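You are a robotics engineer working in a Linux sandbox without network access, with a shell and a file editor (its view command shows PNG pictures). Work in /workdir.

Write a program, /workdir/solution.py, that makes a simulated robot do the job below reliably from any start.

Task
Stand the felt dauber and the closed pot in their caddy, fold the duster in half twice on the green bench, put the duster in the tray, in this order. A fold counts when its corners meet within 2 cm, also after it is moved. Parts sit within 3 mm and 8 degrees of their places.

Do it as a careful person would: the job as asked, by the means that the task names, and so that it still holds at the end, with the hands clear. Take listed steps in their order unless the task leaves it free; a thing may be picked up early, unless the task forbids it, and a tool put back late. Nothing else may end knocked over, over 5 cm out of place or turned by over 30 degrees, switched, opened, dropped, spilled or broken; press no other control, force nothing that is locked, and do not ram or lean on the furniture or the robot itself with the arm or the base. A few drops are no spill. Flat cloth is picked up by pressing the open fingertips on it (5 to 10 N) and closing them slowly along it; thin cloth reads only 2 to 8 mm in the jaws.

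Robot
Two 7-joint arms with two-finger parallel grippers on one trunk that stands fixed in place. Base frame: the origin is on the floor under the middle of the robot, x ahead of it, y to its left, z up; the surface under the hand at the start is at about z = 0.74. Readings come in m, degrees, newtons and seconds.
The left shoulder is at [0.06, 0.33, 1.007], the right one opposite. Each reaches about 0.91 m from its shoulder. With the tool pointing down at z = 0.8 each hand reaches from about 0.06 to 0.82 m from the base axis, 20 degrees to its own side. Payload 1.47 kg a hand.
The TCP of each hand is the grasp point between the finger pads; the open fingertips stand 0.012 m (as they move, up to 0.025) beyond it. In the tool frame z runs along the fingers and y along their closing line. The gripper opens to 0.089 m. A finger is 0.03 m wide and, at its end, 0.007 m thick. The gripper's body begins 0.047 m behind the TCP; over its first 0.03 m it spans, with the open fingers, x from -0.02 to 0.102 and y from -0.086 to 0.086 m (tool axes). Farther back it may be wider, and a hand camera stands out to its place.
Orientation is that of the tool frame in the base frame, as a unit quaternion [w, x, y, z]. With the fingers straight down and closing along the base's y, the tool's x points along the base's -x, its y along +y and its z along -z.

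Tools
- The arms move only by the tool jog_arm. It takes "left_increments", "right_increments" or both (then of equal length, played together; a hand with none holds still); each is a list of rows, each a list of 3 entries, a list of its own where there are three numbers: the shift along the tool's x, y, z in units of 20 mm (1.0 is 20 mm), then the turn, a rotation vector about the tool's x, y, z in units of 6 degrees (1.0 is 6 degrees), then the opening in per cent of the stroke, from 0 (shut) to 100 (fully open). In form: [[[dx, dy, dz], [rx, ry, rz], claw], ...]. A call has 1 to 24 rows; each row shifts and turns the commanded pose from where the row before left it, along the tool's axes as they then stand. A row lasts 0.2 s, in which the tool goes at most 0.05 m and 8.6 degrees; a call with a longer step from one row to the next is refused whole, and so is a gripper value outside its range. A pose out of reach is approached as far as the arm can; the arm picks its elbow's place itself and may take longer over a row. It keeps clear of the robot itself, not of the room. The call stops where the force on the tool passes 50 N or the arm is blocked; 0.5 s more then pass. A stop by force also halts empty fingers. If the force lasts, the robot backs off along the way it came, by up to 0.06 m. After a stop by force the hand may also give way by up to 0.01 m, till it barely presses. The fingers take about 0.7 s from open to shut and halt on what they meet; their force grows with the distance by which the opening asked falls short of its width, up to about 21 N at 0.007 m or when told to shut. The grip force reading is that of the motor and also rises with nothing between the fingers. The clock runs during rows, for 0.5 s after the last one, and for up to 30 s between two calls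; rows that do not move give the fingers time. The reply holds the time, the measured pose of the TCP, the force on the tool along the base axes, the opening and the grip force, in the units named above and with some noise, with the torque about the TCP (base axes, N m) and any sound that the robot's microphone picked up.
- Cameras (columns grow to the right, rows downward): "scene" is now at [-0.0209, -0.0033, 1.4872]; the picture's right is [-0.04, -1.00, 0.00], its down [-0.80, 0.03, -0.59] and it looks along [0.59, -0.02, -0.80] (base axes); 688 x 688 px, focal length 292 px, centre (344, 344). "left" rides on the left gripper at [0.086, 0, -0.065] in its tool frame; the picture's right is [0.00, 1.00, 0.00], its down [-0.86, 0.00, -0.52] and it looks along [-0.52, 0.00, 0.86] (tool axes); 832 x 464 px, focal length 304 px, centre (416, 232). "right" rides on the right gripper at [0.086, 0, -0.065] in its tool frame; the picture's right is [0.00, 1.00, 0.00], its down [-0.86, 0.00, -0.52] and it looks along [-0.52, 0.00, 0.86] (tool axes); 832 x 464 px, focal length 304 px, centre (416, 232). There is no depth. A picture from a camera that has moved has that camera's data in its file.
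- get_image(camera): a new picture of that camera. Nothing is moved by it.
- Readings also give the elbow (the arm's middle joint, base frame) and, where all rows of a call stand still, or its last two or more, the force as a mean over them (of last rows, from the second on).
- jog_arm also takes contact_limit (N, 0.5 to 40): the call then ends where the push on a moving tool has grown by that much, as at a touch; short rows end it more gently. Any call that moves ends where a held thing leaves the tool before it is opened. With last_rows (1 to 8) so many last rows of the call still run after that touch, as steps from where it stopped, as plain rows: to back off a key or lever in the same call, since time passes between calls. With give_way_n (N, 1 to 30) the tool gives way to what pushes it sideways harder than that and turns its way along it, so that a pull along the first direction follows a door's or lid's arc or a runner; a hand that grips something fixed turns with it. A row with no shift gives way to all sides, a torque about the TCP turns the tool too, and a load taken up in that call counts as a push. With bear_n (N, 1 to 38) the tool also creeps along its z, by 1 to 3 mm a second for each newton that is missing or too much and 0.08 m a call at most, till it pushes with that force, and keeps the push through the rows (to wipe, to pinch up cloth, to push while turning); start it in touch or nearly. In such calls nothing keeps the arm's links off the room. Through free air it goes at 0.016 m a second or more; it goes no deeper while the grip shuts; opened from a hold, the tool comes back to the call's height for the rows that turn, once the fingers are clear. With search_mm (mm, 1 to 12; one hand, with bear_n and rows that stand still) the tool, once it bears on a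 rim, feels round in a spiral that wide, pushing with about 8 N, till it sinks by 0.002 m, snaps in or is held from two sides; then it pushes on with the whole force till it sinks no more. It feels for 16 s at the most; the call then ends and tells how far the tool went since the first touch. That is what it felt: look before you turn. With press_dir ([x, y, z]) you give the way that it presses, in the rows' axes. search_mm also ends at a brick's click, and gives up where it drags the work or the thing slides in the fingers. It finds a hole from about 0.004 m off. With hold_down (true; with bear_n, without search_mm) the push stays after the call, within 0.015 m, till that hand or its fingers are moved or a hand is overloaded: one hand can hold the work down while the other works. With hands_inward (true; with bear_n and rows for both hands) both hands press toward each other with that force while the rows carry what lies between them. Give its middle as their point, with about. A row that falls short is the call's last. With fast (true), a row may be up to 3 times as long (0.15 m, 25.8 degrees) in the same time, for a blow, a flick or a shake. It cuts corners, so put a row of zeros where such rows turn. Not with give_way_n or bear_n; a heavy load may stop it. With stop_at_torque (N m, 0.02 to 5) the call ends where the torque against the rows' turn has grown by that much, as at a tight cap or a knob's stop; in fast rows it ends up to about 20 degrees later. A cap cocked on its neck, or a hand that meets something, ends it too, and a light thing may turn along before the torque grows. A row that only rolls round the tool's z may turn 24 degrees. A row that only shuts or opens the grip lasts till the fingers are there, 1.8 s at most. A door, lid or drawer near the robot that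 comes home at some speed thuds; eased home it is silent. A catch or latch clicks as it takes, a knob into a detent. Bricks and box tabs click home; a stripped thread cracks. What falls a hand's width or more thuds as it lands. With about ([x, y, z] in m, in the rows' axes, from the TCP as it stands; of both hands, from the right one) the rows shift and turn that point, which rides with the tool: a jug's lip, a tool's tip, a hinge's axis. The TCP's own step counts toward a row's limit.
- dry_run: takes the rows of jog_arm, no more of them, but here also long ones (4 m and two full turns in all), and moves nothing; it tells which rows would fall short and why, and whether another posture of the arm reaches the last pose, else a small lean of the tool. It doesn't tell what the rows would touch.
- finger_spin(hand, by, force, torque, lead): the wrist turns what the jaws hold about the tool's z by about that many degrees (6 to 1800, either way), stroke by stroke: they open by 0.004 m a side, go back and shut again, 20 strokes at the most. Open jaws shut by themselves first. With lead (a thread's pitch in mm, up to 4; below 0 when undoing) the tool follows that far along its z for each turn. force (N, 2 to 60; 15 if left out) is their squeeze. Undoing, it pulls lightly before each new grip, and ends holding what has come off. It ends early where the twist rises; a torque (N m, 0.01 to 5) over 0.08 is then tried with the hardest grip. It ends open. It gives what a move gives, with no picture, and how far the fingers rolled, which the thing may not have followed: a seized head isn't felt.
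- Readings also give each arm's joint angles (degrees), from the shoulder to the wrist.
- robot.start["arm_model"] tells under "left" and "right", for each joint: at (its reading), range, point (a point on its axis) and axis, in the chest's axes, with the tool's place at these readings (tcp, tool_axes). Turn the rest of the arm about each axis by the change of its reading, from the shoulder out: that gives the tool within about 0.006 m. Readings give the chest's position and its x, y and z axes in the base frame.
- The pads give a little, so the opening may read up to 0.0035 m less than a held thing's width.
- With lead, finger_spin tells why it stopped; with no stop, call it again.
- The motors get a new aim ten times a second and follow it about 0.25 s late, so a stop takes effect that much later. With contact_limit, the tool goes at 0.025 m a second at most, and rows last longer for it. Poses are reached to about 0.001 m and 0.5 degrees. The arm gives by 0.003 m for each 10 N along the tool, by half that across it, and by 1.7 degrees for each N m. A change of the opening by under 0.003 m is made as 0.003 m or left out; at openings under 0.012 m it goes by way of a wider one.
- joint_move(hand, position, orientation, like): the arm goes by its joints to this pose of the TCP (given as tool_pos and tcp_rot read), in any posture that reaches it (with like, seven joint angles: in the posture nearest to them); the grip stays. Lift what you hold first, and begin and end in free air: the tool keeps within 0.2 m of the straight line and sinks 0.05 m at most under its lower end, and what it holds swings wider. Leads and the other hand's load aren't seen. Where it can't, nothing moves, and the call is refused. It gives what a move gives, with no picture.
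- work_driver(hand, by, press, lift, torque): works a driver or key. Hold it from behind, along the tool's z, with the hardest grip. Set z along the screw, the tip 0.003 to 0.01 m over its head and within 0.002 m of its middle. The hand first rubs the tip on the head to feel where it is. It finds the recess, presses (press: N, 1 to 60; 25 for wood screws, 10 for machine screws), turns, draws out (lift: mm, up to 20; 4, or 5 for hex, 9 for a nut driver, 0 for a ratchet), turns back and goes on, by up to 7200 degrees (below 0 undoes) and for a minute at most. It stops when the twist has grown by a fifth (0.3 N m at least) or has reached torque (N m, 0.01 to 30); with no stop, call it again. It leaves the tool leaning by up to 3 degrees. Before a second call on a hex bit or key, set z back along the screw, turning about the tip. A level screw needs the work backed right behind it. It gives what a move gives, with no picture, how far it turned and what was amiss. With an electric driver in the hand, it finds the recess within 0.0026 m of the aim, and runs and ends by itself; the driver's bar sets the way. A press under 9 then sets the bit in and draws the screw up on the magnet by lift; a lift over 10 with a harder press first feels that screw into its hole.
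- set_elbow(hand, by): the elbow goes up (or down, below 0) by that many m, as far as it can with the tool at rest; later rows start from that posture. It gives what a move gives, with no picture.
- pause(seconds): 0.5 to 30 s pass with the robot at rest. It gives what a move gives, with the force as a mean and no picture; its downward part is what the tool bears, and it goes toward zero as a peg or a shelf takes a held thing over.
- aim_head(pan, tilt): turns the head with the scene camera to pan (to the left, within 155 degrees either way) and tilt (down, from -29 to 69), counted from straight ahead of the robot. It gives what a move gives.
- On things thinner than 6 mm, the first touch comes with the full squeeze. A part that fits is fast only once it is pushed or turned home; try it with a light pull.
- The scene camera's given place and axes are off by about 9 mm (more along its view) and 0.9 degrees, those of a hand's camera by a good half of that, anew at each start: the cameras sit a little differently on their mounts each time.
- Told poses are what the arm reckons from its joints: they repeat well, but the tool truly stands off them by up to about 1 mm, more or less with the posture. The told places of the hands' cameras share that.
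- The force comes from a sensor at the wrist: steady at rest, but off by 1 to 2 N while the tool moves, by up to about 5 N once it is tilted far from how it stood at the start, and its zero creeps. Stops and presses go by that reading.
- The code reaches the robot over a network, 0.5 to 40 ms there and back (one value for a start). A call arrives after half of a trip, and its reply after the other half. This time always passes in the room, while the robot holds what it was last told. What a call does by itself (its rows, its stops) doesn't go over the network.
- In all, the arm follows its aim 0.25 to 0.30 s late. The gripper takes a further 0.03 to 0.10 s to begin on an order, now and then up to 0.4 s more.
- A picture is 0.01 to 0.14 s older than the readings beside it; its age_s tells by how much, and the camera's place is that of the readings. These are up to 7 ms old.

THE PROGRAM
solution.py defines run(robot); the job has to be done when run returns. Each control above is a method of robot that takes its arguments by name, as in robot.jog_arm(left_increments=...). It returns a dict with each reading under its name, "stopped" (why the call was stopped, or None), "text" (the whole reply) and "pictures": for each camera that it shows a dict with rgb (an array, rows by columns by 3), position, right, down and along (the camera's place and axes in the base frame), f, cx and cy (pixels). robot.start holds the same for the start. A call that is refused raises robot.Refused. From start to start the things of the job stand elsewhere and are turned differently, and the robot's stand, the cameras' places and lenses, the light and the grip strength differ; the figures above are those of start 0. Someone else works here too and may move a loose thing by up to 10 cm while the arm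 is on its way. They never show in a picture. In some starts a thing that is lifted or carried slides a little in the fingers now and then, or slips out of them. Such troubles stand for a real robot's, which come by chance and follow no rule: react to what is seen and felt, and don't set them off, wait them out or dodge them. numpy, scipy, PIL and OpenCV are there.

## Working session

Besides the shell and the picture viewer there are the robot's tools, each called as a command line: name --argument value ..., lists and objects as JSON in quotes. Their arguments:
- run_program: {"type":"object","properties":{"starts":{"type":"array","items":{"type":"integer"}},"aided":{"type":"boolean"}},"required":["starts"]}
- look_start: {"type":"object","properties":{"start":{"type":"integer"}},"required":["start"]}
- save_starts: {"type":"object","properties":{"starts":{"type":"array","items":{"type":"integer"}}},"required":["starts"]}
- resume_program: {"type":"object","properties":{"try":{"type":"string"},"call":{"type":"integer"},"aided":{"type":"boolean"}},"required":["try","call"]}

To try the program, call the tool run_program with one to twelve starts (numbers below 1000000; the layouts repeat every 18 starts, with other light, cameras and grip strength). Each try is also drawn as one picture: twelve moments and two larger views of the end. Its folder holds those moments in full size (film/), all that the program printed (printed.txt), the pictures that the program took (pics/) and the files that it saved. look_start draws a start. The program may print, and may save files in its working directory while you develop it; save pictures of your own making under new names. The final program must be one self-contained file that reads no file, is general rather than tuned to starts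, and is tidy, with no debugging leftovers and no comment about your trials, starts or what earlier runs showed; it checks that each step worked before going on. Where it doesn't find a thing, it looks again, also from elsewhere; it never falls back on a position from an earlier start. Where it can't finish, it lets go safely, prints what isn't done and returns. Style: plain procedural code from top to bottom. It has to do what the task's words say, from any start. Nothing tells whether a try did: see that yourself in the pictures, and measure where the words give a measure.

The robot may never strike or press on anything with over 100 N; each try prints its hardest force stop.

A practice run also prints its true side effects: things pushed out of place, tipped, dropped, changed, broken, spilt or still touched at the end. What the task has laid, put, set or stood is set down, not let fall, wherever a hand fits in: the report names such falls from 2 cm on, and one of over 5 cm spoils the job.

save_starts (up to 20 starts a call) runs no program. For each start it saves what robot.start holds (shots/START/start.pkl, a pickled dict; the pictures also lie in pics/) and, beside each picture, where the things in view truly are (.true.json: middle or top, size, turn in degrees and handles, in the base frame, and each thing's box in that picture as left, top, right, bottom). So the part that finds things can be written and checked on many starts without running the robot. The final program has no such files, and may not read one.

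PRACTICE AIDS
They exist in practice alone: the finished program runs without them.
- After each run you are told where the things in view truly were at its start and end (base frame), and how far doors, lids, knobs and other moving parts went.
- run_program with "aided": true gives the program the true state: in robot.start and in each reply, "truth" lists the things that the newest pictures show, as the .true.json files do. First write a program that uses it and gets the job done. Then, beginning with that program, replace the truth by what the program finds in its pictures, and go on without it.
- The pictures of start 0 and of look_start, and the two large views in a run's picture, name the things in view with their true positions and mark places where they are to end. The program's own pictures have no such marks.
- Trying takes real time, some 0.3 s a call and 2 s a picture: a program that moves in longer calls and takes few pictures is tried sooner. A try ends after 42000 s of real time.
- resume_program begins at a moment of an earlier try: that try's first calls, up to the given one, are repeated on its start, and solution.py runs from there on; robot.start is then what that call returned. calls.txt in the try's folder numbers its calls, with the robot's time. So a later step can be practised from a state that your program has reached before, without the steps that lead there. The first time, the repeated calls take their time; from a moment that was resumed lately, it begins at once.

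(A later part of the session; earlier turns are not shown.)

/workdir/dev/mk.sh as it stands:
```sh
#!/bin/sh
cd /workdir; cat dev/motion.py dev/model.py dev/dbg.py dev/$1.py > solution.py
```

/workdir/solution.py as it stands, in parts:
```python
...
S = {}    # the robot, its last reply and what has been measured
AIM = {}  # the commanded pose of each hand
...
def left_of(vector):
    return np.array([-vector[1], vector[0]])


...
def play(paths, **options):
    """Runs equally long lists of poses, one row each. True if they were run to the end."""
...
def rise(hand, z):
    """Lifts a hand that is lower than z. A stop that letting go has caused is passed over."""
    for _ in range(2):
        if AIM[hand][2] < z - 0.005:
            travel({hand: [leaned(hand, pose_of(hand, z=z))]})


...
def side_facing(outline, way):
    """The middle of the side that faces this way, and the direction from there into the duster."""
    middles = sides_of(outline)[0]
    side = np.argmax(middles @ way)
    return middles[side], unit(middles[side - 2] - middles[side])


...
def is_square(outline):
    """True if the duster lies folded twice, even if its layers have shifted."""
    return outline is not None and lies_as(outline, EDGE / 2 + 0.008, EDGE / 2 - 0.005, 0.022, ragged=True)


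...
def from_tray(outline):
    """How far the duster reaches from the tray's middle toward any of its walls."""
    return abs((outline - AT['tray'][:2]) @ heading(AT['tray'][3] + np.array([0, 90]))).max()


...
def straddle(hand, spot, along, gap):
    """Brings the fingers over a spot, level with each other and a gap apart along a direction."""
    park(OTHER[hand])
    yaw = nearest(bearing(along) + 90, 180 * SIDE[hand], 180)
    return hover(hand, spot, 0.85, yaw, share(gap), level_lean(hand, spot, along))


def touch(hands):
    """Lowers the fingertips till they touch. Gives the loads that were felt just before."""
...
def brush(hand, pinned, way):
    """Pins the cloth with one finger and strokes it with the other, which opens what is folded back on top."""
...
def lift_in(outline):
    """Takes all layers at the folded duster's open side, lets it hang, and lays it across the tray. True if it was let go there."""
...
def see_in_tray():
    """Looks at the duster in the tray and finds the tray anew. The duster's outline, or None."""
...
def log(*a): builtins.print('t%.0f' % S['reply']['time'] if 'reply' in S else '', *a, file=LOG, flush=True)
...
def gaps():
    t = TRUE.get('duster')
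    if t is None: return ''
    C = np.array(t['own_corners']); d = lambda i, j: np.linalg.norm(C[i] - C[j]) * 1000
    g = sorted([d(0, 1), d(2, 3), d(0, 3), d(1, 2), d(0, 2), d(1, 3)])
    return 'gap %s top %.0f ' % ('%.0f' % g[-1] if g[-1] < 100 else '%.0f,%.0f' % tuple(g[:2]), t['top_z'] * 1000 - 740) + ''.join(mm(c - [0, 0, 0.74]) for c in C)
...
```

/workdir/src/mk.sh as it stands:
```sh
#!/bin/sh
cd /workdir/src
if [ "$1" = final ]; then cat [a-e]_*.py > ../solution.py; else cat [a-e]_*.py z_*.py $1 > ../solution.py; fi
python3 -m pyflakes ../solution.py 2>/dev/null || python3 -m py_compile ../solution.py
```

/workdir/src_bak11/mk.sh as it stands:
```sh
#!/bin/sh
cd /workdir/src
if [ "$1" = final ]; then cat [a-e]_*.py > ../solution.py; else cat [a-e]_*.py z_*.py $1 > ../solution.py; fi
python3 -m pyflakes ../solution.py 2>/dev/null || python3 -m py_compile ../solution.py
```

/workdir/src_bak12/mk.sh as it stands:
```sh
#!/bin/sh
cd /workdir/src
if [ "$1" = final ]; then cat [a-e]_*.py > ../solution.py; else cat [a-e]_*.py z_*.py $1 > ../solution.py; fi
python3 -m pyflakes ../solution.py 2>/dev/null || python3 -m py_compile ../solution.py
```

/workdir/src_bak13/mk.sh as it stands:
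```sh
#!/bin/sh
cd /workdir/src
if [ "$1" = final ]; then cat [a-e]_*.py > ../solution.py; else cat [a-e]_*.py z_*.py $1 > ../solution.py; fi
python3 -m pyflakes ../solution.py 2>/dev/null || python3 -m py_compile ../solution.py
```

View /workdir/dev/v.jpg

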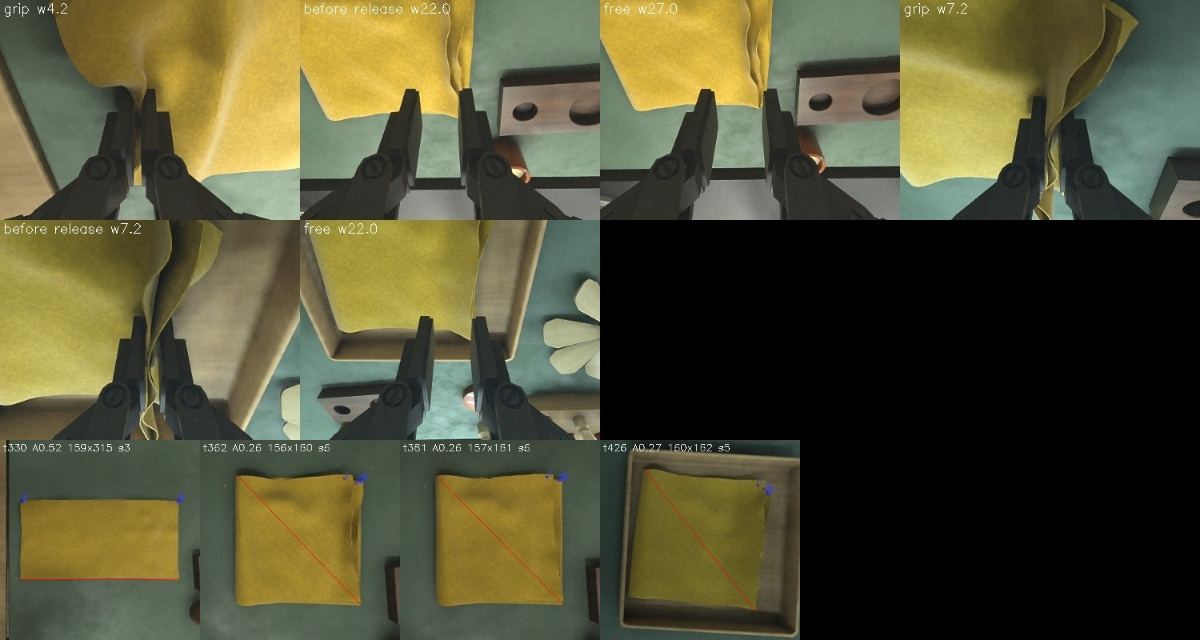

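```bash
cd /workdir/src; cat > ../dev/b6.py <<'E'
class Over(Exception): pass
_lf = lay_flat
def lay_flat(o):
    if S.get('lifted') or S['reply']['time'] > 900: raise Over
    return _lf(o)
_sd = see_duster
def see_duster(*a):
    if S['reply']['time'] > 1100 and not S.get('folded'): raise Over
    return _sd(*a)
_fs = fold_strip
def fold_strip(o):
    S['folded'] = 1; S['v'] = int(o[0, 0] * 1e6) % 2; log('STRIP', gaps().split(' top')[0])
    return _fs(o)
def iron(hand, outline):
    edge, inward = side_facing(outline, -S['crease'])
    for aside in (0, 0.055):
        brush(hand, edge - aside * left_of(inward) + 0.095 * inward, -inward)
def press(hand, outline):
    edge, inward = side_facing(outline, -S['crease'])
    for aside in (0, 0.055):
        if straddle(hand, edge - aside * left_of(inward) + 0.036 * inward, left_of(inward), 0):
            touch([hand]); play({hand: [AIM[hand]] * 6}, bear_n=15)
    rise(hand, 0.86)
_pat = pat
def pat(o):
    log('BEFORE', 'iron' if S['v'] else 'pat', gaps().split(' top')[0]); return iron('left', o) if S['v'] else _pat(o)
_cm = corners_meet
def corners_meet(o):
    r = _cm(o) or (is_square(o) and from_tray(o) > 0.15 and not log('FORCED', gaps().split(' top')[0]))
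    S['folded'] = r
    return r
def lay_in_tray(o):
    S['lifted'] = 1
    if not lift_in(o): return False
    o = see_in_tray(); log('INTRAY', gaps().split(' top')[0])
    for f in (press, iron) if int(o[0, 0] * 1e6) % 2 else (iron, press):
        if is_square(o):
            f('right', o); o = see_in_tray(); log('AFTER', f.__name__, gaps().split(' top')[0])
    return _cm(o) and from_tray(o) < 0.1
_dj = do_job
def do_job():
    try: return _dj()
    except Over: return 'time'
E
sh mk.sh ../dev/b6.py; python3 -c "compile(open('/workdir/solution.py').read(),'s','exec')"
```

```text
(no output)
```

run_program --starts '[262,263,264,265,266,267,268,269,270,271,272,273]' --aided true

```text
start 262: the program ran to its end; ended at 1137 s after 578 calls; force stops 0; side effects: none; picture: runs/171_start262/film.png
truly, at the start (base frame, m): caddy middle [0.469, -0.256, 0.748], turned -92.0 degrees; turned pot middle [0.392, -0.113, 0.759], turned -137.0 degrees; turned lid middle [0.342, -0.277, 0.756], turned -88.0 degrees; felt dauber middle [0.331, -0.351, 0.767], turned -37.0 degrees; duster middle [0.56, 0.101, 0.76], its own corners [[0.599, 0.137, 0.745], [0.66, 0.079, 0.76], [0.456, 0.049, 0.741], [0.549, 0.181, 0.743]], 28% lying open; green bench top [0.64, -0.37, 0.74], turned 180.0 degrees; tray top [0.647, -0.24, 0.745], turned -88.0 degrees; maple pillar middle [0.412, -0.423, 0.822], turned -90.0 degrees; maple pillar middle [0.412, -0.471, 0.822], turned -90.0 degrees; maple pillar middle [0.412, -0.519, 0.822], turned -90.0 degrees; maple pillar middle [0.412, -0.567, 0.822], turned -90.0 degrees; red candle middle [0.358, -0.423, 0.78], turned -90.0 degrees; red candle middle [0.358, -0.471, 0.78], turned -90.0 degrees; red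 candle middle [0.358, -0.519, 0.78], turned -90.0 degrees; pillar rack middle [0.385, -0.495, 0.752], turned -90.0 degrees; red candle middle [0.358, -0.567, 0.78], turned -90.0 degrees
truly, at the end (base frame, m): caddy middle [0.47, -0.257, 0.748], turned -92.0 degrees; turned pot middle [0.472, -0.229, 0.763], turned -136.0 degrees; turned lid middle [0.472, -0.228, 0.79], turned -88.0 degrees; felt dauber middle [0.468, -0.3, 0.771], turned -37.0 degrees; duster middle [0.611, 0.075, 0.742], its own corners [[0.47, 0.249, 0.741], [0.762, 0.193, 0.753], [0.756, -0.095, 0.746], [0.447, -0.058, 0.744]], 96% lying open; green bench top [0.64, -0.37, 0.74], turned 180.0 degrees; tray top [0.647, -0.24, 0.745], turned -88.0 degrees; maple pillar middle [0.412, -0.567, 0.822], turned -90.0 degrees; maple pillar middle [0.412, -0.519, 0.822], turned -90.0 degrees; maple pillar middle [0.412, -0.471, 0.822], turned -90.0 degrees; maple pillar middle [0.412, -0.423, 0.822], turned -90.0 degrees; red candle middle [0.358, -0.567, 0.78], turned -90.0 degrees; red candle middle [0.358, -0.519, 0.78], turned -90.0 degrees; turned tree middle [0.358, -0.646, 0.783], turned -90.0 degrees; red candle middle [0.358, -0.471, 0.78], turned -90.0 degrees; postal carton back bottom flap middle [0.391, 0.6, 0.751], turned to 0.0 degrees (shut 90.0, open 0.0)
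truly, parts that move: postal carton back bottom flap turns from 90 (shut) to 0 (open) degrees: 0 at the start, 0 to 0 on the way, 0 at the end; postal carton back wall turns from 90 (shut) to 0 (open) degrees: 178 at the start, 178 to 178 on the way, 178 at the end; postal carton back top flap turns from 90 (shut) to 0 (open) degrees: 0 at the start, 0 to 0 on the way, 0 at the end; postal carton left wall turns from 90 (shut) to 0 (open) degrees: 2 at the start, 2 to 2 on the way, 2 at the end
Not done: time.

start 263: the program ran to its end; ended at 623 s after 345 calls; force stops 0; side effects: none; picture: runs/171_start263/film.png
truly, at the start (base frame, m): caddy middle [0.335, -0.141, 0.748], turned -95.0 degrees; turned pot middle [0.237, -0.301, 0.759], turned 61.0 degrees; turned lid middle [0.231, -0.189, 0.756], turned -128.0 degrees; felt dauber middle [0.345, -0.034, 0.767], turned 106.0 degrees; duster middle [0.373, 0.157, 0.758], its own corners [[0.406, 0.203, 0.741], [0.467, 0.12, 0.763], [0.27, 0.104, 0.741], [0.341, 0.233, 0.741]], 27% lying open; green bench top [0.54, -0.32, 0.74], turned 180.0 degrees; tray top [0.54, -0.164, 0.745], turned -68.0 degrees; maple pillar middle [0.312, -0.373, 0.822], turned -90.0 degrees; maple pillar middle [0.312, -0.421, 0.822], turned -90.0 degrees; vane wheel middle [0.478, -0.43, 0.763], turned -90.0 degrees; maple pillar middle [0.312, -0.469, 0.822], turned -90.0 degrees; maple pillar middle [0.312, -0.517, 0.822], turned -90.0 degrees; red candle middle [0.258, -0.373, 0.78], turned -90.0 degrees; red candle middle [0.258, -0.421, 0.78], turned -90.0 degrees; tray middle [0.54, -0.164, 0.755], turned -68.0 degrees; pillar rack middle [0.285, -0.445, 0.752], turned -90.0 degrees
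truly, at the end (base frame, m): caddy middle [0.335, -0.142, 0.748], turned -95.0 degrees; turned pot middle [0.338, -0.114, 0.763], turned 61.0 degrees; turned lid middle [0.338, -0.114, 0.79], turned -128.0 degrees; felt dauber middle [0.331, -0.184, 0.771], turned 104.0 degrees; duster middle [0.537, -0.138, 0.754], its own corners [[0.626, -0.175, 0.746], [0.479, -0.104, 0.788], [0.645, -0.22, 0.746], [0.638, -0.171, 0.747]], 29% lying open; green bench top [0.54, -0.32, 0.74], turned 180.0 degrees; tray top [0.54, -0.164, 0.745], turned -68.0 degrees; maple pillar middle [0.312, -0.517, 0.822], turned -90.0 degrees; maple pillar middle [0.312, -0.469, 0.822], turned -90.0 degrees; maple pillar middle [0.312, -0.421, 0.822], turned -90.0 degrees; red tape gun middle [0.404, 0.45, 0.769], turned 0.0 degrees; pyramid base middle [0.445, -0.64, 0.755], turned -90.0 degrees; postal carton right wall middle [0.38, 0.62, 0.744], turned to 2.0 degrees (shut 90.0, open 0.0); postal carton back wall middle [0.38, 0.65, 0.751], turned to 178.0 degrees (shut 90.0, open 0.0); maple pillar middle [0.312, -0.373, 0.822], turned -90.0 degrees; postal carton back top flap middle [0.469, 0.65, 0.751], turned to 0.0 degrees (shut 90.0, open 0.0)
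truly, parts that move: postal carton right wall turns from 90 (shut) to 0 (open) degrees: 2 at the start, 2 to 2 on the way, 2 at the end; postal carton back wall turns from 90 (shut) to 0 (open) degrees: 178 at the start, 178 to 178 on the way, 178 at the end; postal carton back top flap turns from 90 (shut) to 0 (open) degrees: 0 at the start, 0 to 0 on the way, 0 at the end; postal carton right bottom flap turns from 90 (shut) to 0 (open) degrees: -0 at the start, -0 to -0 on the way, -0 at the end; postal carton back bottom flap turns from 90 (shut) to 0 (open) degrees: 0 at the start, 0 to 0 on the way, 0 at the end; postal carton left wall turns from 90 (shut) to 0 (open) degrees: 2 at the start, 2 to 2 on the way, 2 at the end; postal carton left top flap turns from 90 (shut) to 0 (open) degrees: 0 at the start, 0 to 0 on the way, 0 at the end
Not done: time.

start 264: the program ran to its end; ended at 1176 s after 598 calls; force stops 0; side effects: none; picture: runs/171_start264/film.png
truly, at the start (base frame, m): caddy middle [0.362, -0.191, 0.748], turned -90.0 degrees; turned pot middle [0.374, -0.062, 0.759], turned 154.0 degrees; turned lid middle [0.27, -0.208, 0.756], turned 119.0 degrees; felt dauber middle [0.294, -0.285, 0.767], turned 69.0 degrees; duster middle [0.426, 0.143, 0.76], its own corners [[0.452, 0.2, 0.741], [0.522, 0.138, 0.761], [0.326, 0.075, 0.741], [0.396, 0.222, 0.741]], 27% lying open; green bench top [0.54, -0.32, 0.74], turned 180.0 degrees; tray top [0.554, -0.215, 0.745], turned -93.0 degrees; maple pillar middle [0.312, -0.373, 0.822], turned -90.0 degrees; maple pillar middle [0.312, -0.421, 0.822], turned -90.0 degrees; maple pillar middle [0.312, -0.469, 0.822], turned -90.0 degrees; red candle middle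 [0.258, -0.373, 0.78], turned -90.0 degrees; red candle middle [0.258, -0.421, 0.78], turned -90.0 degrees; tray middle [0.554, -0.215, 0.755], turned -93.0 degrees; maple pillar middle [0.312, -0.517, 0.822], turned -90.0 degrees; vane wheel middle [0.478, -0.43, 0.763], turned -90.0 degrees; pillar rack middle [0.285, -0.445, 0.752], turned -90.0 degrees
truly, at the end (base frame, m): caddy middle [0.362, -0.19, 0.748], turned -90.0 degrees; turned pot middle [0.363, -0.162, 0.763], turned 154.0 degrees; turned lid middle [0.362, -0.162, 0.79], turned 119.0 degrees; felt dauber middle [0.362, -0.233, 0.771], turned 69.0 degrees; duster middle [0.558, -0.238, 0.749], its own corners [[0.616, -0.301, 0.745], [0.581, -0.261, 0.745], [0.623, -0.315, 0.766], [0.632, -0.318, 0.757]], 25% lying open; green bench top [0.54, -0.32, 0.74], turned 180.0 degrees; tray top [0.554, -0.215, 0.745], turned -93.0 degrees; maple pillar middle [0.312, -0.517, 0.822], turned -90.0 degrees; maple pillar middle [0.312, -0.469, 0.822], turned -90.0 degrees; maple pillar middle [0.312, -0.421, 0.822], turned -90.0 degrees; red tape gun middle [0.404, 0.45, 0.769], turned 0.0 degrees; pyramid base middle [0.445, -0.64, 0.755], turned -90.0 degrees; postal carton back wall middle [0.38, 0.65, 0.751], turned to 178.0 degrees (shut 90.0, open 0.0); maple pillar middle [0.312, -0.373, 0.822], turned -90.0 degrees; postal carton back top flap middle [0.469, 0.65, 0.751], turned to 0.0 degrees (shut 90.0, open 0.0); turned tree middle [0.258, -0.596, 0.783], turned -90.0 degrees
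truly, parts that move: postal carton right wall turns from 90 (shut) to 0 (open) degrees: 2 at the start, 2 to 2 on the way, 2 at the end; postal carton back wall turns from 90 (shut) to 0 (open) degrees: 178 at the start, 178 to 178 on the way, 178 at the end; postal carton back top flap turns from 90 (shut) to 0 (open) degrees: 0 at the start, 0 to 0 on the way, 0 at the end; postal carton right bottom flap turns from 90 (shut) to 0 (open) degrees: -0 at the start, -0 to -0 on the way, -0 at the end; postal carton back bottom flap turns from 90 (shut) to 0 (open) degrees: 0 at the start, 0 to 0 on the way, 0 at the end; postal carton left wall turns from 90 (shut) to 0 (open) degrees: 2 at the start, 2 to 2 on the way, 2 at the end; postal carton left top flap turns from 90 (shut) to 0 (open) degrees: 0 at the start, 0 to 0 on the way, 0 at the end; postal carton front bottom flap turns from 90 (shut) to 0 (open) degrees: 0 at the start, 0 to 0 on the way, 0 at the end
Not done: time.

start 265: the program ran to its end; ended at 1139 s after 586 calls; force stops 0; side effects: none; picture: runs/171_start265/film.png
truly, at the start (base frame, m): caddy middle [0.362, -0.254, 0.748], turned -96.0 degrees; turned pot middle [0.344, -0.103, 0.759], turned 115.0 degrees; turned lid middle [0.254, -0.158, 0.756], turned -43.0 degrees; felt dauber middle [0.276, -0.243, 0.767], turned -179.0 degrees; duster middle [0.339, 0.118, 0.756], its own corners [[0.386, 0.133, 0.741], [0.436, 0.072, 0.763], [0.235, 0.087, 0.741], [0.288, 0.209, 0.741]], 29% lying open; green bench top [0.54, -0.32, 0.74], turned 180.0 degrees; tray top [0.554, -0.174, 0.745], turned -108.0 degrees; maple pillar middle [0.312, -0.373, 0.822], turned -90.0 degrees; maple pillar middle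 [0.312, -0.421, 0.822], turned -90.0 degrees; maple pillar middle [0.312, -0.469, 0.822], turned -90.0 degrees; vane wheel middle [0.478, -0.43, 0.763], turned -90.0 degrees; tray middle [0.554, -0.174, 0.755], turned -108.0 degrees; red candle middle [0.258, -0.373, 0.78], turned -90.0 degrees; red candle middle [0.258, -0.421, 0.78], turned -90.0 degrees; maple pillar middle [0.312, -0.517, 0.822], turned -90.0 degrees; pillar rack middle [0.285, -0.445, 0.752], turned -90.0 degrees
truly, at the end (base frame, m): caddy middle [0.364, -0.254, 0.748], turned -97.0 degrees; turned pot middle [0.368, -0.226, 0.763], turned 116.0 degrees; turned lid middle [0.368, -0.226, 0.79], turned -40.0 degrees; felt dauber middle [0.359, -0.297, 0.771], turned -179.0 degrees; duster middle [0.562, 0.163, 0.746], its own corners [[0.453, 0.343, 0.744], [0.42, 0.033, 0.75], [0.613, -0.011, 0.741], [0.595, 0.256, 0.741]], 70% lying open; green bench top [0.54, -0.32, 0.74], turned 180.0 degrees; tray top [0.554, -0.174, 0.745], turned -108.0 degrees; maple pillar middle [0.312, -0.517, 0.822], turned -90.0 degrees; maple pillar middle [0.312, -0.469, 0.822], turned -90.0 degrees; maple pillar middle [0.312, -0.421, 0.822], turned -90.0 degrees; red tape gun middle [0.404, 0.45, 0.769], turned 0.0 degrees; pyramid base middle [0.445, -0.64, 0.755], turned -90.0 degrees; postal carton right wall middle [0.38, 0.62, 0.744], turned to 2.0 degrees (shut 90.0, open 0.0); postal carton back wall middle [0.38, 0.65, 0.751], turned to 178.0 degrees (shut 90.0, open 0.0); maple pillar middle [0.312, -0.373, 0.822], turned -90.0 degrees; postal carton back top flap middle [0.469, 0.65, 0.751], turned to 0.0 degrees (shut 90.0, open 0.0)
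truly, parts that move: postal carton right wall turns from 90 (shut) to 0 (open) degrees: 2 at the start, 2 to 2 on the way, 2 at the end; postal carton back wall turns from 90 (shut) to 0 (open) degrees: 178 at the start, 178 to 178 on the way, 178 at the end; postal carton back top flap turns from 90 (shut) to 0 (open) degrees: 0 at the start, 0 to 0 on the way, 0 at the end; postal carton right bottom flap turns from 90 (shut) to 0 (open) degrees: -0 at the start, -0 to -0 on the way, -0 at the end; postal carton back bottom flap turns from 90 (shut) to 0 (open) degrees: 0 at the start, 0 to 0 on the way, 0 at the end; postal carton left wall turns from 90 (shut) to 0 (open) degrees: 2 at the start, 2 to 2 on the way, 2 at the end; postal carton left top flap turns from 90 (shut) to 0 (open) degrees: 0 at the start, 0 to 0 on the way, 0 at the end
Not done: time.

start 266: the program ran to its end; ended at 535 s after 308 calls; force stops 0; side effects: none; picture: runs/171_start266/film.png
truly, at the start (base frame, m): caddy middle [0.379, -0.198, 0.748], turned -100.0 degrees; turned pot middle [0.334, -0.01, 0.759], turned 93.0 degrees; turned lid middle [0.229, -0.037, 0.756], turned -78.0 degrees; felt dauber middle [0.291, -0.254, 0.767], turned 161.0 degrees; duster middle [0.383, 0.165, 0.756], its own corners [[0.423, 0.178, 0.741], [0.479, 0.126, 0.767], [0.268, 0.14, 0.741], [0.371, 0.252, 0.741]], 28% lying open; green bench top [0.54, -0.27, 0.74], turned 180.0 degrees; tray top [0.576, -0.152, 0.745], turned -98.0 degrees; maple pillar middle [0.312, -0.323, 0.822], turned -90.0 degrees; maple pillar middle [0.312, -0.371, 0.822], turned -90.0 degrees; vane wheel middle [0.478, -0.38, 0.763], turned -90.0 degrees; tray middle [0.576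, -0.152, 0.755], turned -98.0 degrees; maple pillar middle [0.312, -0.419, 0.822], turned -90.0 degrees; red candle middle [0.258, -0.323, 0.78], turned -90.0 degrees; maple pillar middle [0.312, -0.467, 0.822], turned -90.0 degrees; red candle middle [0.258, -0.371, 0.78], turned -90.0 degrees; pillar rack middle [0.285, -0.395, 0.752], turned -90.0 degrees
truly, at the end (base frame, m): caddy middle [0.38, -0.197, 0.748], turned -100.0 degrees; turned pot middle [0.385, -0.169, 0.763], turned 93.0 degrees; turned lid middle [0.385, -0.169, 0.79], turned -79.0 degrees; felt dauber middle [0.373, -0.24, 0.771], turned 161.0 degrees; duster middle [0.585, -0.133, 0.755], its own corners [[0.651, -0.037, 0.767], [0.649, -0.236, 0.746], [0.637, -0.234, 0.746], [0.651, -0.213, 0.746]], 28% lying open; green bench top [0.54, -0.27, 0.74], turned 180.0 degrees; tray top [0.576, -0.152, 0.745], turned -98.0 degrees; maple pillar middle [0.312, -0.467, 0.822], turned -90.0 degrees; red tape gun middle [0.404, 0.5, 0.769], turned 0.0 degrees; maple pillar middle [0.312, -0.419, 0.822], turned -90.0 degrees; pyramid base middle [0.445, -0.59, 0.755], turned -90.0 degrees; fan shaft middle [0.258, -0.734, 0.825], turned -90.0 degrees; turned tree middle [0.258, -0.546, 0.783], turned -90.0 degrees; turned tree middle [0.258, -0.593, 0.783], turned -90.0 degrees; maple pillar middle [0.312, -0.371, 0.822], turned -90.0 degrees; turned tree middle [0.258, -0.64, 0.783], turned -90.0 degrees
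truly, parts that move: postal carton back wall turns from 90 (shut) to 0 (open) degrees: 178 at the start, 178 to 178 on the way, 178 at the end; postal carton back top flap turns from 90 (shut) to 0 (open) degrees: 0 at the start, 0 to 0 on the way, 0 at the end; postal carton back bottom flap turns from 90 (shut) to 0 (open) degrees: 0 at the start, 0 to 0 on the way, 0 at the end; postal carton left wall turns from 90 (shut) to 0 (open) degrees: 2 at the start, 2 to 2 on the way, 2 at the end; postal carton left top flap turns from 90 (shut) to 0 (open) degrees: 0 at the start, 0 to 0 on the way, 0 at the end; postal carton front bottom flap turns from 90 (shut) to 0 (open) degrees: 0 at the start, 0 to 0 on the way, 0 at the end
Not done: time.

start 267: the program ran to its end; ended at 837 s after 439 calls; force stops 0; side effects: none; picture: runs/171_start267/film.png
truly, at the start (base frame, m): caddy middle [0.438, -0.146, 0.748], turned -92.0 degrees; turned pot middle [0.386, 0.039, 0.759], turned -133.0 degrees; turned lid middle [0.35, -0.149, 0.756], turned -88.0 degrees; felt dauber middle [0.357, -0.258, 0.767], turned -164.0 degrees; duster middle [0.46, 0.248, 0.757], its own corners [[0.49, 0.302, 0.741], [0.559, 0.223, 0.763], [0.369, 0.167, 0.741], [0.426, 0.317, 0.741]], 28% lying open; green bench top [0.64, -0.27, 0.74], turned 180.0 degrees; tray top [0.633, -0.104, 0.745], turned -96.0 degrees; maple pillar middle [0.412, -0.323, 0.822], turned -90.0 degrees; maple pillar middle [0.412, -0.371, 0.822], turned -90.0 degrees; red candle middle [0.358, -0.323, 0.78], turned -90.0 degrees; maple pillar middle [0.412, -0.419, 0.822], turned -90.0 degrees; red candle middle [0.358, -0.371, 0.78], turned -90.0 degrees; maple pillar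 middle [0.412, -0.467, 0.822], turned -90.0 degrees; red candle middle [0.358, -0.419, 0.78], turned -90.0 degrees; pillar rack middle [0.385, -0.395, 0.752], turned -90.0 degrees; vane wheel middle [0.578, -0.38, 0.763], turned -90.0 degrees
truly, at the end (base frame, m): caddy middle [0.438, -0.146, 0.748], turned -93.0 degrees; turned pot middle [0.439, -0.118, 0.763], turned -133.0 degrees; turned lid middle [0.44, -0.117, 0.79], turned -88.0 degrees; felt dauber middle [0.436, -0.188, 0.771], turned -166.0 degrees; duster middle [0.635, -0.127, 0.75], its own corners [[0.688, -0.21, 0.747], [0.699, -0.208, 0.746], [0.699, -0.179, 0.746], [0.691, -0.211, 0.765]], 25% lying open; green bench top [0.64, -0.27, 0.74], turned 180.0 degrees; tray top [0.633, -0.104, 0.745], turned -96.0 degrees; maple pillar middle [0.412, -0.467, 0.822], turned -90.0 degrees; fan shaft middle [0.358, -0.734, 0.825], turned -90.0 degrees; maple pillar middle [0.412, -0.419, 0.822], turned -90.0 degrees; turned tree middle [0.358, -0.546, 0.783], turned -90.0 degrees; turned tree middle [0.358, -0.593, 0.783], turned -90.0 degrees; turned tree middle [0.358, -0.64, 0.783], turned -90.0 degrees; red candle middle [0.358, -0.467, 0.78], turned -90.0 degrees; maple pillar middle [0.412, -0.371, 0.822], turned -90.0 degrees; turned tree middle [0.358, -0.687, 0.783], turned -90.0 degrees
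truly, parts that move: postal carton right bottom flap turns from 90 (shut) to 0 (open) degrees: -0 at the start, -0 to -0 on the way, -0 at the end; postal carton back bottom flap turns from 90 (shut) to 0 (open) degrees: 0 at the start, 0 to 0 on the way, 0 at the end; postal carton back wall turns from 90 (shut) to 0 (open) degrees: 178 at the start, 178 to 178 on the way, 178 at the end; postal carton back top flap turns from 90 (shut) to 0 (open) degrees: 0 at the start, 0 to 0 on the way, 0 at the end; postal carton front bottom flap turns from 90 (shut) to 0 (open) degrees: 0 at the start, 0 to 0 on the way, 0 at the end; postal carton left bottom flap turns from 90 (shut) to 0 (open) degrees: 0 at the start, 0 to 0 on the way, 0 at the end
Not done: time.

start 268: the program ran to its end; ended at 484 s after 275 calls; force stops 0; side effects: none; picture: runs/171_start268/film.png
truly, at the start (base frame, m): caddy middle [0.443, -0.146, 0.748], turned -100.0 degrees; turned pot middle [0.346, -0.168, 0.759], turned 165.0 degrees; turned lid middle [0.419, -0.015, 0.756], turned 44.0 degrees; felt dauber middle [0.394, -0.253, 0.767], turned -131.0 degrees; duster middle [0.442, 0.207, 0.754], its own corners [[0.511, 0.195, 0.742], [0.531, 0.154, 0.761], [0.318, 0.185, 0.741], [0.442, 0.3, 0.741]], 30% lying open; green bench top [0.64, -0.27, 0.74], turned 180.0 degrees; tray top [0.642, -0.118, 0.745], turned -76.0 degrees; maple pillar middle [0.412, -0.323, 0.822], turned -90.0 degrees; maple pillar middle [0.412, -0.371, 0.822], turned -90.0 degrees; vane wheel middle [0.578, -0.38, 0.763], turned -90.0 degrees; maple pillar middle [0.412, -0.419, 0.822], turned -90.0 degrees; maple pillar middle [0.412, -0.467, 0.822], turned -90.0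 degrees; red candle middle [0.358, -0.323, 0.78], turned -90.0 degrees; red candle middle [0.358, -0.371, 0.78], turned -90.0 degrees; pillar rack middle [0.385, -0.395, 0.752], turned -90.0 degrees; tray middle [0.642, -0.118, 0.755], turned -76.0 degrees
truly, at the end (base frame, m): caddy middle [0.444, -0.147, 0.748], turned -99.0 degrees; turned pot middle [0.448, -0.119, 0.763], turned 166.0 degrees; turned lid middle [0.449, -0.119, 0.79], turned 44.0 degrees; felt dauber middle [0.437, -0.189, 0.771], turned -131.0 degrees; duster middle [0.65, -0.13, 0.748], its own corners [[0.728, -0.161, 0.746], [0.737, -0.18, 0.762], [0.738, -0.185, 0.75], [0.74, -0.188, 0.747]], 26% lying open; green bench top [0.64, -0.27, 0.74], turned 180.0 degrees; tray top [0.642, -0.118, 0.745], turned -76.0 degrees; maple pillar middle [0.412, -0.467, 0.822], turned -90.0 degrees; fan shaft middle [0.358, -0.734, 0.825], turned -90.0 degrees; maple pillar middle [0.412, -0.419, 0.822], turned -90.0 degrees; turned tree middle [0.358, -0.546, 0.783], turned -90.0 degrees; turned tree middle [0.358, -0.593, 0.783], turned -90.0 degrees; turned tree middle [0.358, -0.64, 0.783], turned -90.0 degrees; red candle middle [0.358, -0.467, 0.78], turned -90.0 degrees; maple pillar middle [0.412, -0.371, 0.822], turned -90.0 degrees; turned tree middle [0.358, -0.687, 0.783], turned -90.0 degrees
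truly, parts that move: postal carton back bottom flap turns from 90 (shut) to 0 (open) degrees: 0 at the start, 0 to 0 on the way, 0 at the end; postal carton back wall turns from 90 (shut) to 0 (open) degrees: 178 at the start, 178 to 178 on the way, 178 at the end; postal carton back top flap turns from 90 (shut) to 0 (open) degrees: 0 at the start, 0 to 0 on the way, 0 at the end; postal carton front bottom flap turns from 90 (shut) to 0 (open) degrees: 0 at the start, 0 to 0 on the way, 0 at the end; postal carton left bottom flap turns from 90 (shut) to 0 (open) degrees: 0 at the start, 0 to 0 on the way, 0 at the end
Done.

start 269: the program ran to its end; ended at 490 s after 283 calls; force stops 0; side effects: none; picture: runs/171_start269/film.png
truly, at the start (base frame, m): caddy middle [0.446, -0.238, 0.748], turned -93.0 degrees; turned pot middle [0.414, -0.117, 0.759], turned -85.0 degrees; turned lid middle [0.338, -0.058, 0.756], turned 94.0 degrees; felt dauber middle [0.444, -0.362, 0.767], turned -46.0 degrees; duster middle [0.421, 0.124, 0.755], its own corners [[0.469, 0.142, 0.741], [0.524, 0.085, 0.765], [0.32, 0.093, 0.742], [0.384, 0.208, 0.741]], 28% lying open; green bench top [0.64, -0.37, 0.74], turned 180.0 degrees; tray top [0.646, -0.225, 0.745], turned -66.0 degrees; maple pillar middle [0.412, -0.423, 0.822], turned -90.0 degrees; maple pillar middle [0.412, -0.471, 0.822], turned -90.0 degrees; red candle middle [0.358, -0.423, 0.78], turned -90.0 degrees; maple pillar middle [0.412, -0.519, 0.822], turned -90.0 degrees; red candle middle [0.358, -0.471, 0.78], turned -90.0 degrees; tray middle [0.646, -0.225, 0.755], turned -66.0 degrees; vane wheel middle [0.578, -0.48, 0.763], turned -90.0 degrees; pillar rack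 middle [0.385, -0.495, 0.752], turned -90.0 degrees; maple pillar middle [0.412, -0.567, 0.822], turned -90.0 degrees
truly, at the end (base frame, m): caddy middle [0.446, -0.237, 0.748], turned -93.0 degrees; turned pot middle [0.448, -0.209, 0.763], turned -83.0 degrees; turned lid middle [0.448, -0.209, 0.79], turned 98.0 degrees; felt dauber middle [0.444, -0.28, 0.771], turned -47.0 degrees; duster middle [0.648, -0.226, 0.749], its own corners [[0.747, -0.265, 0.746], [0.742, -0.228, 0.747], [0.734, -0.29, 0.746], [0.752, -0.263, 0.747]], 28% lying open; green bench top [0.64, -0.37, 0.74], turned 180.0 degrees; tray top [0.646, -0.225, 0.745], turned -66.0 degrees; maple pillar middle [0.412, -0.567, 0.822], turned -90.0 degrees; maple pillar middle [0.412, -0.519, 0.822], turned -90.0 degrees; maple pillar middle [0.412, -0.471, 0.822], turned -90.0 degrees; maple pillar middle [0.412, -0.423, 0.822], turned -90.0 degrees; red candle middle [0.358, -0.567, 0.78], turned -90.0 degrees; red candle middle [0.358, -0.519, 0.78], turned -90.0 degrees; turned tree middle [0.358, -0.646, 0.783], turned -90.0 degrees; red candle middle [0.358, -0.471, 0.78], turned -90.0 degrees; postal carton back bottom flap middle [0.391, 0.6, 0.751], turned to 0.0 degrees (shut 90.0, open 0.0)
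truly, parts that move: postal carton back bottom flap turns from 90 (shut) to 0 (open) degrees: 0 at the start, 0 to 0 on the way, 0 at the end; postal carton right bottom flap turns from 90 (shut) to 0 (open) degrees: -0 at the start, -0 to -0 on the way, -0 at the end; postal carton back wall turns from 90 (shut) to 0 (open) degrees: 178 at the start, 178 to 178 on the way, 178 at the end; postal carton right wall turns from 90 (shut) to 0 (open) degrees: 2 at the start, 2 to 2 on the way, 2 at the end; postal carton back top flap turns from 90 (shut) to 0 (open) degrees: 0 at the start, 0 to 0 on the way, 0 at the end; postal carton front bottom flap turns from 90 (shut) to 0 (open) degrees: 0 at the start, 0 to 0 on the way, 0 at the end; postal carton left bottom flap turns from 90 (shut) to 0 (open) degrees: 0 at the start, 0 to 0 on the way, 0 at the end; postal carton left wall turns from 90 (shut) to 0 (open) degrees: 2 at the start, 2 to 2 on the way, 2 at the end
Not done: time.

start 270: the program ran to its end; ended at 124 s after 103 calls; force stops 0; side effects: none; picture: runs/171_start270/film.png
truly, at the start (base frame, m): caddy middle [0.496, -0.263, 0.748], turned -86.0 degrees; turned pot middle [0.501, -0.103, 0.759], turned -87.0 degrees; turned lid middle [0.41, -0.083, 0.756], turned -51.0 degrees; felt dauber middle [0.403, -0.231, 0.767], turned -127.0 degrees; duster middle [0.547, 0.089, 0.759], its own corners [[0.579, 0.126, 0.743], [0.646, 0.093, 0.761], [0.447, 0.03, 0.741], [0.511, 0.157, 0.744]], 25% lying open; green bench top [0.69, -0.37, 0.74], turned 180.0 degrees; tray top [0.69, -0.236, 0.745], turned -115.0 degrees; maple pillar middle [0.462, -0.423, 0.822], turned -90.0 degrees; maple pillar middle [0.462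, -0.471, 0.822], turned -90.0 degrees; red candle middle [0.408, -0.423, 0.78], turned -90.0 degrees; red candle middle [0.408, -0.471, 0.78], turned -90.0 degrees; maple pillar middle [0.462, -0.519, 0.822], turned -90.0 degrees; pillar rack middle [0.435, -0.495, 0.752], turned -90.0 degrees; red candle middle [0.408, -0.519, 0.78], turned -90.0 degrees; maple pillar middle [0.462, -0.567, 0.822], turned -90.0 degrees; red candle middle [0.408, -0.567, 0.78], turned -90.0 degrees
truly, at the end (base frame, m): caddy middle [0.496, -0.264, 0.748], turned -87.0 degrees; turned pot middle [0.495, -0.235, 0.77], turned -77.0 degrees; turned lid middle [0.41, -0.083, 0.756], turned -51.0 degrees; felt dauber middle [0.499, -0.307, 0.771], turned -126.0 degrees; duster middle [0.547, 0.089, 0.759], its own corners [[0.579, 0.126, 0.743], [0.646, 0.093, 0.761], [0.447, 0.03, 0.741], [0.511, 0.157, 0.744]], 25% lying open; green bench top [0.69, -0.37, 0.74], turned 180.0 degrees; tray top [0.69, -0.236, 0.745], turned -115.0 degrees; maple pillar middle [0.462, -0.567, 0.822], turned -90.0 degrees; maple pillar middle [0.462, -0.519, 0.822], turned -90.0 degrees; maple pillar middle [0.462, -0.471, 0.822], turned -90.0 degrees; maple pillar middle [0.462, -0.423, 0.822], turned -90.0 degrees; red candle middle [0.408, -0.567, 0.78], turned -90.0 degrees; red candle middle [0.408, -0.519, 0.78], turned -90.0 degrees; turned tree middle [0.408, -0.646, 0.783], turned -90.0 degrees; red candle middle [0.408, -0.471, 0.78], turned -90.0 degrees; turned tree middle [0.408, -0.693, 0.783], turned -90.0 degrees
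truly, parts that move: postal carton back bottom flap turns from 90 (shut) to 0 (open) degrees: 0 at the start, 0 to 0 on the way, 0 at the end; postal carton back wall turns from 90 (shut) to 0 (open) degrees: 178 at the start, 178 to 178 on the way, 178 at the end; postal carton back top flap turns from 90 (shut) to 0 (open) degrees: 0 at the start, 0 to 0 on the way, 0 at the end; postal carton front bottom flap turns from 90 (shut) to 0 (open) degrees: 0 at the start, 0 to 0 on the way, 0 at the end; postal carton left bottom flap turns from 90 (shut) to 0 (open) degrees: 0 at the start, 0 to 0 on the way, 0 at the end; postal carton left wall turns from 90 (shut) to 0 (open) degrees: 2 at the start, 2 to 2 on the way, 2 at the end; postal carton left top flap turns from 90 (shut) to 0 (open) degrees: 0 at the start, 0 to 0 on the way, 0 at the end
Not done: the pot is not in its place, and the steps after that are left.

start 271: the program ran to its end; ended at 486 s after 287 calls; force stops 0; side effects: none; picture: runs/171_start271/film.png
truly, at the start (base frame, m): caddy middle [0.397, -0.249, 0.748], turned -96.0 degrees; turned pot middle [0.304, -0.087, 0.759], turned -106.0 degrees; turned lid middle [0.295, -0.236, 0.756], turned -151.0 degrees; felt dauber middle [0.398, -0.358, 0.767], turned 32.0 degrees; duster middle [0.403, 0.031, 0.756], its own corners [[0.436, 0.053, 0.741], [0.491, -0.007, 0.764], [0.294, -0.011, 0.741], [0.383, 0.107, 0.741]], 26% lying open; green bench top [0.59, -0.37, 0.74], turned -180.0 degrees; tray top [0.581, -0.246, 0.745], turned -82.0 degrees; maple pillar middle [0.362, -0.423, 0.822], turned -90.0 degrees; maple pillar middle [0.362, -0.471, 0.822], turned -90.0 degrees; maple pillar middle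 [0.362, -0.519, 0.822], turned -90.0 degrees; red candle middle [0.308, -0.423, 0.78], turned -90.0 degrees; red candle middle [0.308, -0.471, 0.78], turned -90.0 degrees; maple pillar middle [0.362, -0.567, 0.822], turned -90.0 degrees; red candle middle [0.308, -0.519, 0.78], turned -90.0 degrees; pillar rack middle [0.335, -0.495, 0.752], turned -90.0 degrees; vane wheel middle [0.528, -0.48, 0.763], turned -90.0 degrees
truly, at the end (base frame, m): caddy middle [0.397, -0.249, 0.748], turned -96.0 degrees; turned pot middle [0.401, -0.221, 0.763], turned -103.0 degrees; turned lid middle [0.401, -0.221, 0.79], turned -150.0 degrees; felt dauber middle [0.392, -0.292, 0.771], turned 33.0 degrees; duster middle [0.606, -0.249, 0.752], its own corners [[0.634, -0.164, 0.747], [0.682, -0.331, 0.746], [0.635, -0.307, 0.747], [0.61, -0.282, 0.746]], 28% lying open; green bench top [0.59, -0.37, 0.74], turned -180.0 degrees; tray top [0.583, -0.246, 0.745], turned -82.0 degrees; maple pillar middle [0.362, -0.567, 0.822], turned -90.0 degrees; maple pillar middle [0.362, -0.519, 0.822], turned -90.0 degrees; maple pillar middle [0.362, -0.471, 0.822], turned -90.0 degrees; maple pillar middle [0.362, -0.423, 0.822], turned -90.0 degrees; red candle middle [0.308, -0.567, 0.78], turned -90.0 degrees; red candle middle [0.308, -0.519, 0.78], turned -90.0 degrees; postal carton back wall middle [0.43, 0.6, 0.751], turned to 178.0 degrees (shut 90.0, open 0.0); turned tree middle [0.308, -0.646, 0.783], turned -90.0 degrees; red candle middle [0.308, -0.471, 0.78], turned -90.0 degrees
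truly, parts that move: postal carton back wall turns from 90 (shut) to 0 (open) degrees: 178 at the start, 178 to 178 on the way, 178 at the end; postal carton back bottom flap turns from 90 (shut) to 0 (open) degrees: 0 at the start, 0 to 0 on the way, 0 at the end; postal carton back top flap turns from 90 (shut) to 0 (open) degrees: 0 at the start, 0 to 0 on the way, 0 at the end; postal carton left wall turns from 90 (shut) to 0 (open) degrees: 2 at the start, 2 to 2 on the way, 2 at the end; postal carton left top flap turns from 90 (shut) to 0 (open) degrees: 0 at the start, 0 to 0 on the way, 0 at the end
Not done: time.

start 272: the program ran to its end; ended at 569 s after 321 calls; force stops 0; side effects: none; picture: runs/171_start272/film.png
truly, at the start (base frame, m): caddy middle [0.46, -0.245, 0.748], turned -75.0 degrees; turned pot middle [0.45, -0.071, 0.759], turned 76.0 degrees; turned lid middle [0.348, -0.209, 0.756], turned -109.0 degrees; felt dauber middle [0.335, -0.069, 0.767], turned -178.0 degrees; duster middle [0.507, 0.125, 0.756], its own corners [[0.525, 0.175, 0.741], [0.609, 0.163, 0.755], [0.42, 0.036, 0.741], [0.459, 0.19, 0.741]], 27% lying open; green bench top [0.64, -0.32, 0.74], turned 180.0 degrees; tray top [0.649, -0.207, 0.745], turned -81.0 degrees; maple pillar middle [0.412, -0.373, 0.822], turned -90.0 degrees; maple pillar middle [0.412, -0.421, 0.822], turned -90.0 degrees; maple pillar middle [0.412, -0.469, 0.822], turned -90.0 degrees; red candle middle [0.358, -0.373, 0.78], turned -90.0 degrees; red candle middle [0.358, -0.421, 0.78], turned -90.0 degrees; maple pillar middle [0.412, -0.517, 0.822], turned -90.0 degrees; pillar rack middle [0.385, -0.445, 0.752], turned -90.0 degrees; red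 candle middle [0.358, -0.469, 0.78], turned -90.0 degrees; vane wheel middle [0.578, -0.43, 0.763], turned -90.0 degrees
truly, at the end (base frame, m): caddy middle [0.461, -0.244, 0.748], turned -75.0 degrees; turned pot middle [0.454, -0.217, 0.763], turned 77.0 degrees; turned lid middle [0.455, -0.217, 0.79], turned -108.0 degrees; felt dauber middle [0.472, -0.286, 0.771], turned -178.0 degrees; duster middle [0.657, -0.255, 0.752], its own corners [[0.732, -0.295, 0.751], [0.72, -0.297, 0.746], [0.722, -0.311, 0.773], [0.727, -0.296, 0.754]], 22% lying open; green bench top [0.64, -0.32, 0.74], turned 180.0 degrees; tray top [0.649, -0.207, 0.745], turned -81.0 degrees; maple pillar middle [0.412, -0.517, 0.822], turned -90.0 degrees; maple pillar middle [0.412, -0.469, 0.822], turned -90.0 degrees; maple pillar middle [0.412, -0.421, 0.822], turned -90.0 degrees; turned tree middle [0.358, -0.596, 0.783], turned -90.0 degrees; red candle middle [0.358, -0.517, 0.78], turned -90.0 degrees; turned tree middle [0.358, -0.643, 0.783], turned -90.0 degrees; red candle middle [0.358, -0.469, 0.78], turned -90.0 degrees; maple pillar middle [0.412, -0.373, 0.822], turned -90.0 degrees; fan shaft middle [0.358, -0.784, 0.825], turned -90.0 degrees
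truly, parts that move: postal carton right bottom flap turns from 90 (shut) to 0 (open) degrees: -0 at the start, -0 to -0 on the way, -0 at the end; postal carton back bottom flap turns from 90 (shut) to 0 (open) degrees: 0 at the start, 0 to 0 on the way, 0 at the end; postal carton right wall turns from 90 (shut) to 0 (open) degrees: 2 at the start, 2 to 2 on the way, 2 at the end; postal carton back wall turns from 90 (shut) to 0 (open) degrees: 178 at the start, 178 to 178 on the way, 178 at the end; postal carton right top flap turns from 90 (shut) to 0 (open) degrees: -0 at the start, -0 to -0 on the way, -0 at the end; postal carton back top flap turns from 90 (shut) to 0 (open) degrees: 0 at the start, 0 to 0 on the way, 0 at the end; postal carton front bottom flap turns from 90 (shut) to 0 (open) degrees: 0 at the start, 0 to 0 on the way, 0 at the end; postal carton left bottom flap turns from 90 (shut) to 0 (open) degrees: 0 at the start, 0 to 0 on the way, 0 at the end
Not done: time.

start 273: the program ran to its end; ended at 518 s after 293 calls; force stops 0; side effects: none; picture: runs/171_start273/film.png
truly, at the start (base frame, m): caddy middle [0.4, -0.1, 0.748], turned -90.0 degrees; turned pot middle [0.301, -0.05, 0.759], turned 38.0 degrees; turned lid middle [0.372, 0.063, 0.756], turned -110.0 degrees; felt dauber middle [0.384, -0.202, 0.767], turned 22.0 degrees; duster middle [0.463, 0.233, 0.756], its own corners [[0.508, 0.251, 0.741], [0.549, 0.168, 0.761], [0.335, 0.225, 0.741], [0.469, 0.322, 0.741]], 29% lying open; green bench top [0.59, -0.22, 0.74], turned -180.0 degrees; tray top [0.589, -0.086, 0.745], turned -80.0 degrees; maple pillar middle [0.362, -0.273, 0.822], turned -90.0 degrees; maple pillar middle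 [0.362, -0.321, 0.822], turned -90.0 degrees; red candle middle [0.308, -0.273, 0.78], turned -90.0 degrees; tray middle [0.589, -0.086, 0.755], turned -80.0 degrees; maple pillar middle [0.362, -0.369, 0.822], turned -90.0 degrees; red candle middle [0.308, -0.321, 0.78], turned -90.0 degrees; vane wheel middle [0.528, -0.33, 0.763], turned -90.0 degrees; maple pillar middle [0.362, -0.417, 0.822], turned -90.0 degrees; pillar rack middle [0.335, -0.345, 0.752], turned -90.0 degrees
truly, at the end (base frame, m): caddy middle [0.4, -0.1, 0.748], turned -89.0 degrees; turned pot middle [0.4, -0.072, 0.763], turned 38.0 degrees; turned lid middle [0.4, -0.071, 0.79], turned -110.0 degrees; felt dauber middle [0.401, -0.142, 0.771], turned 23.0 degrees; duster middle [0.546, -0.024, 0.753], its own corners [[0.49, 0.004, 0.741], [0.673, -0.123, 0.747], [0.662, -0.123, 0.746], [0.487, 0.004, 0.742]], 39% lying open; green bench top [0.59, -0.22, 0.74], turned -180.0 degrees; tray top [0.589, -0.086, 0.745], turned -80.0 degrees; fan shaft middle [0.308, -0.684, 0.825], turned -90.0 degrees; maple pillar middle [0.362, -0.417, 0.822], turned -90.0 degrees; red tape gun middle [0.454, 0.55, 0.769], turned 0.0 degrees; turned tree middle [0.308, -0.543, 0.783], turned -90.0 degrees; turned tree middle [0.308, -0.59, 0.783], turned -90.0 degrees; turned tree middle [0.308, -0.496, 0.783], turned -90.0 degrees; turned tree middle [0.308, -0.637, 0.783], turned -90.0 degrees; maple pillar middle [0.362, -0.369, 0.822], turned -90.0 degrees; pyramid base middle [0.495, -0.54, 0.755], turned -90.0 degrees
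truly, parts that move: postal carton back wall turns from 90 (shut) to 0 (open) degrees: 178 at the start, 178 to 178 on the way, 178 at the end; postal carton back bottom flap turns from 90 (shut) to 0 (open) degrees: 0 at the start, 0 to 0 on the way, 0 at the end; postal carton back top flap turns from 90 (shut) to 0 (open) degrees: 0 at the start, 0 to 0 on the way, 0 at the end
Not done: time.
```

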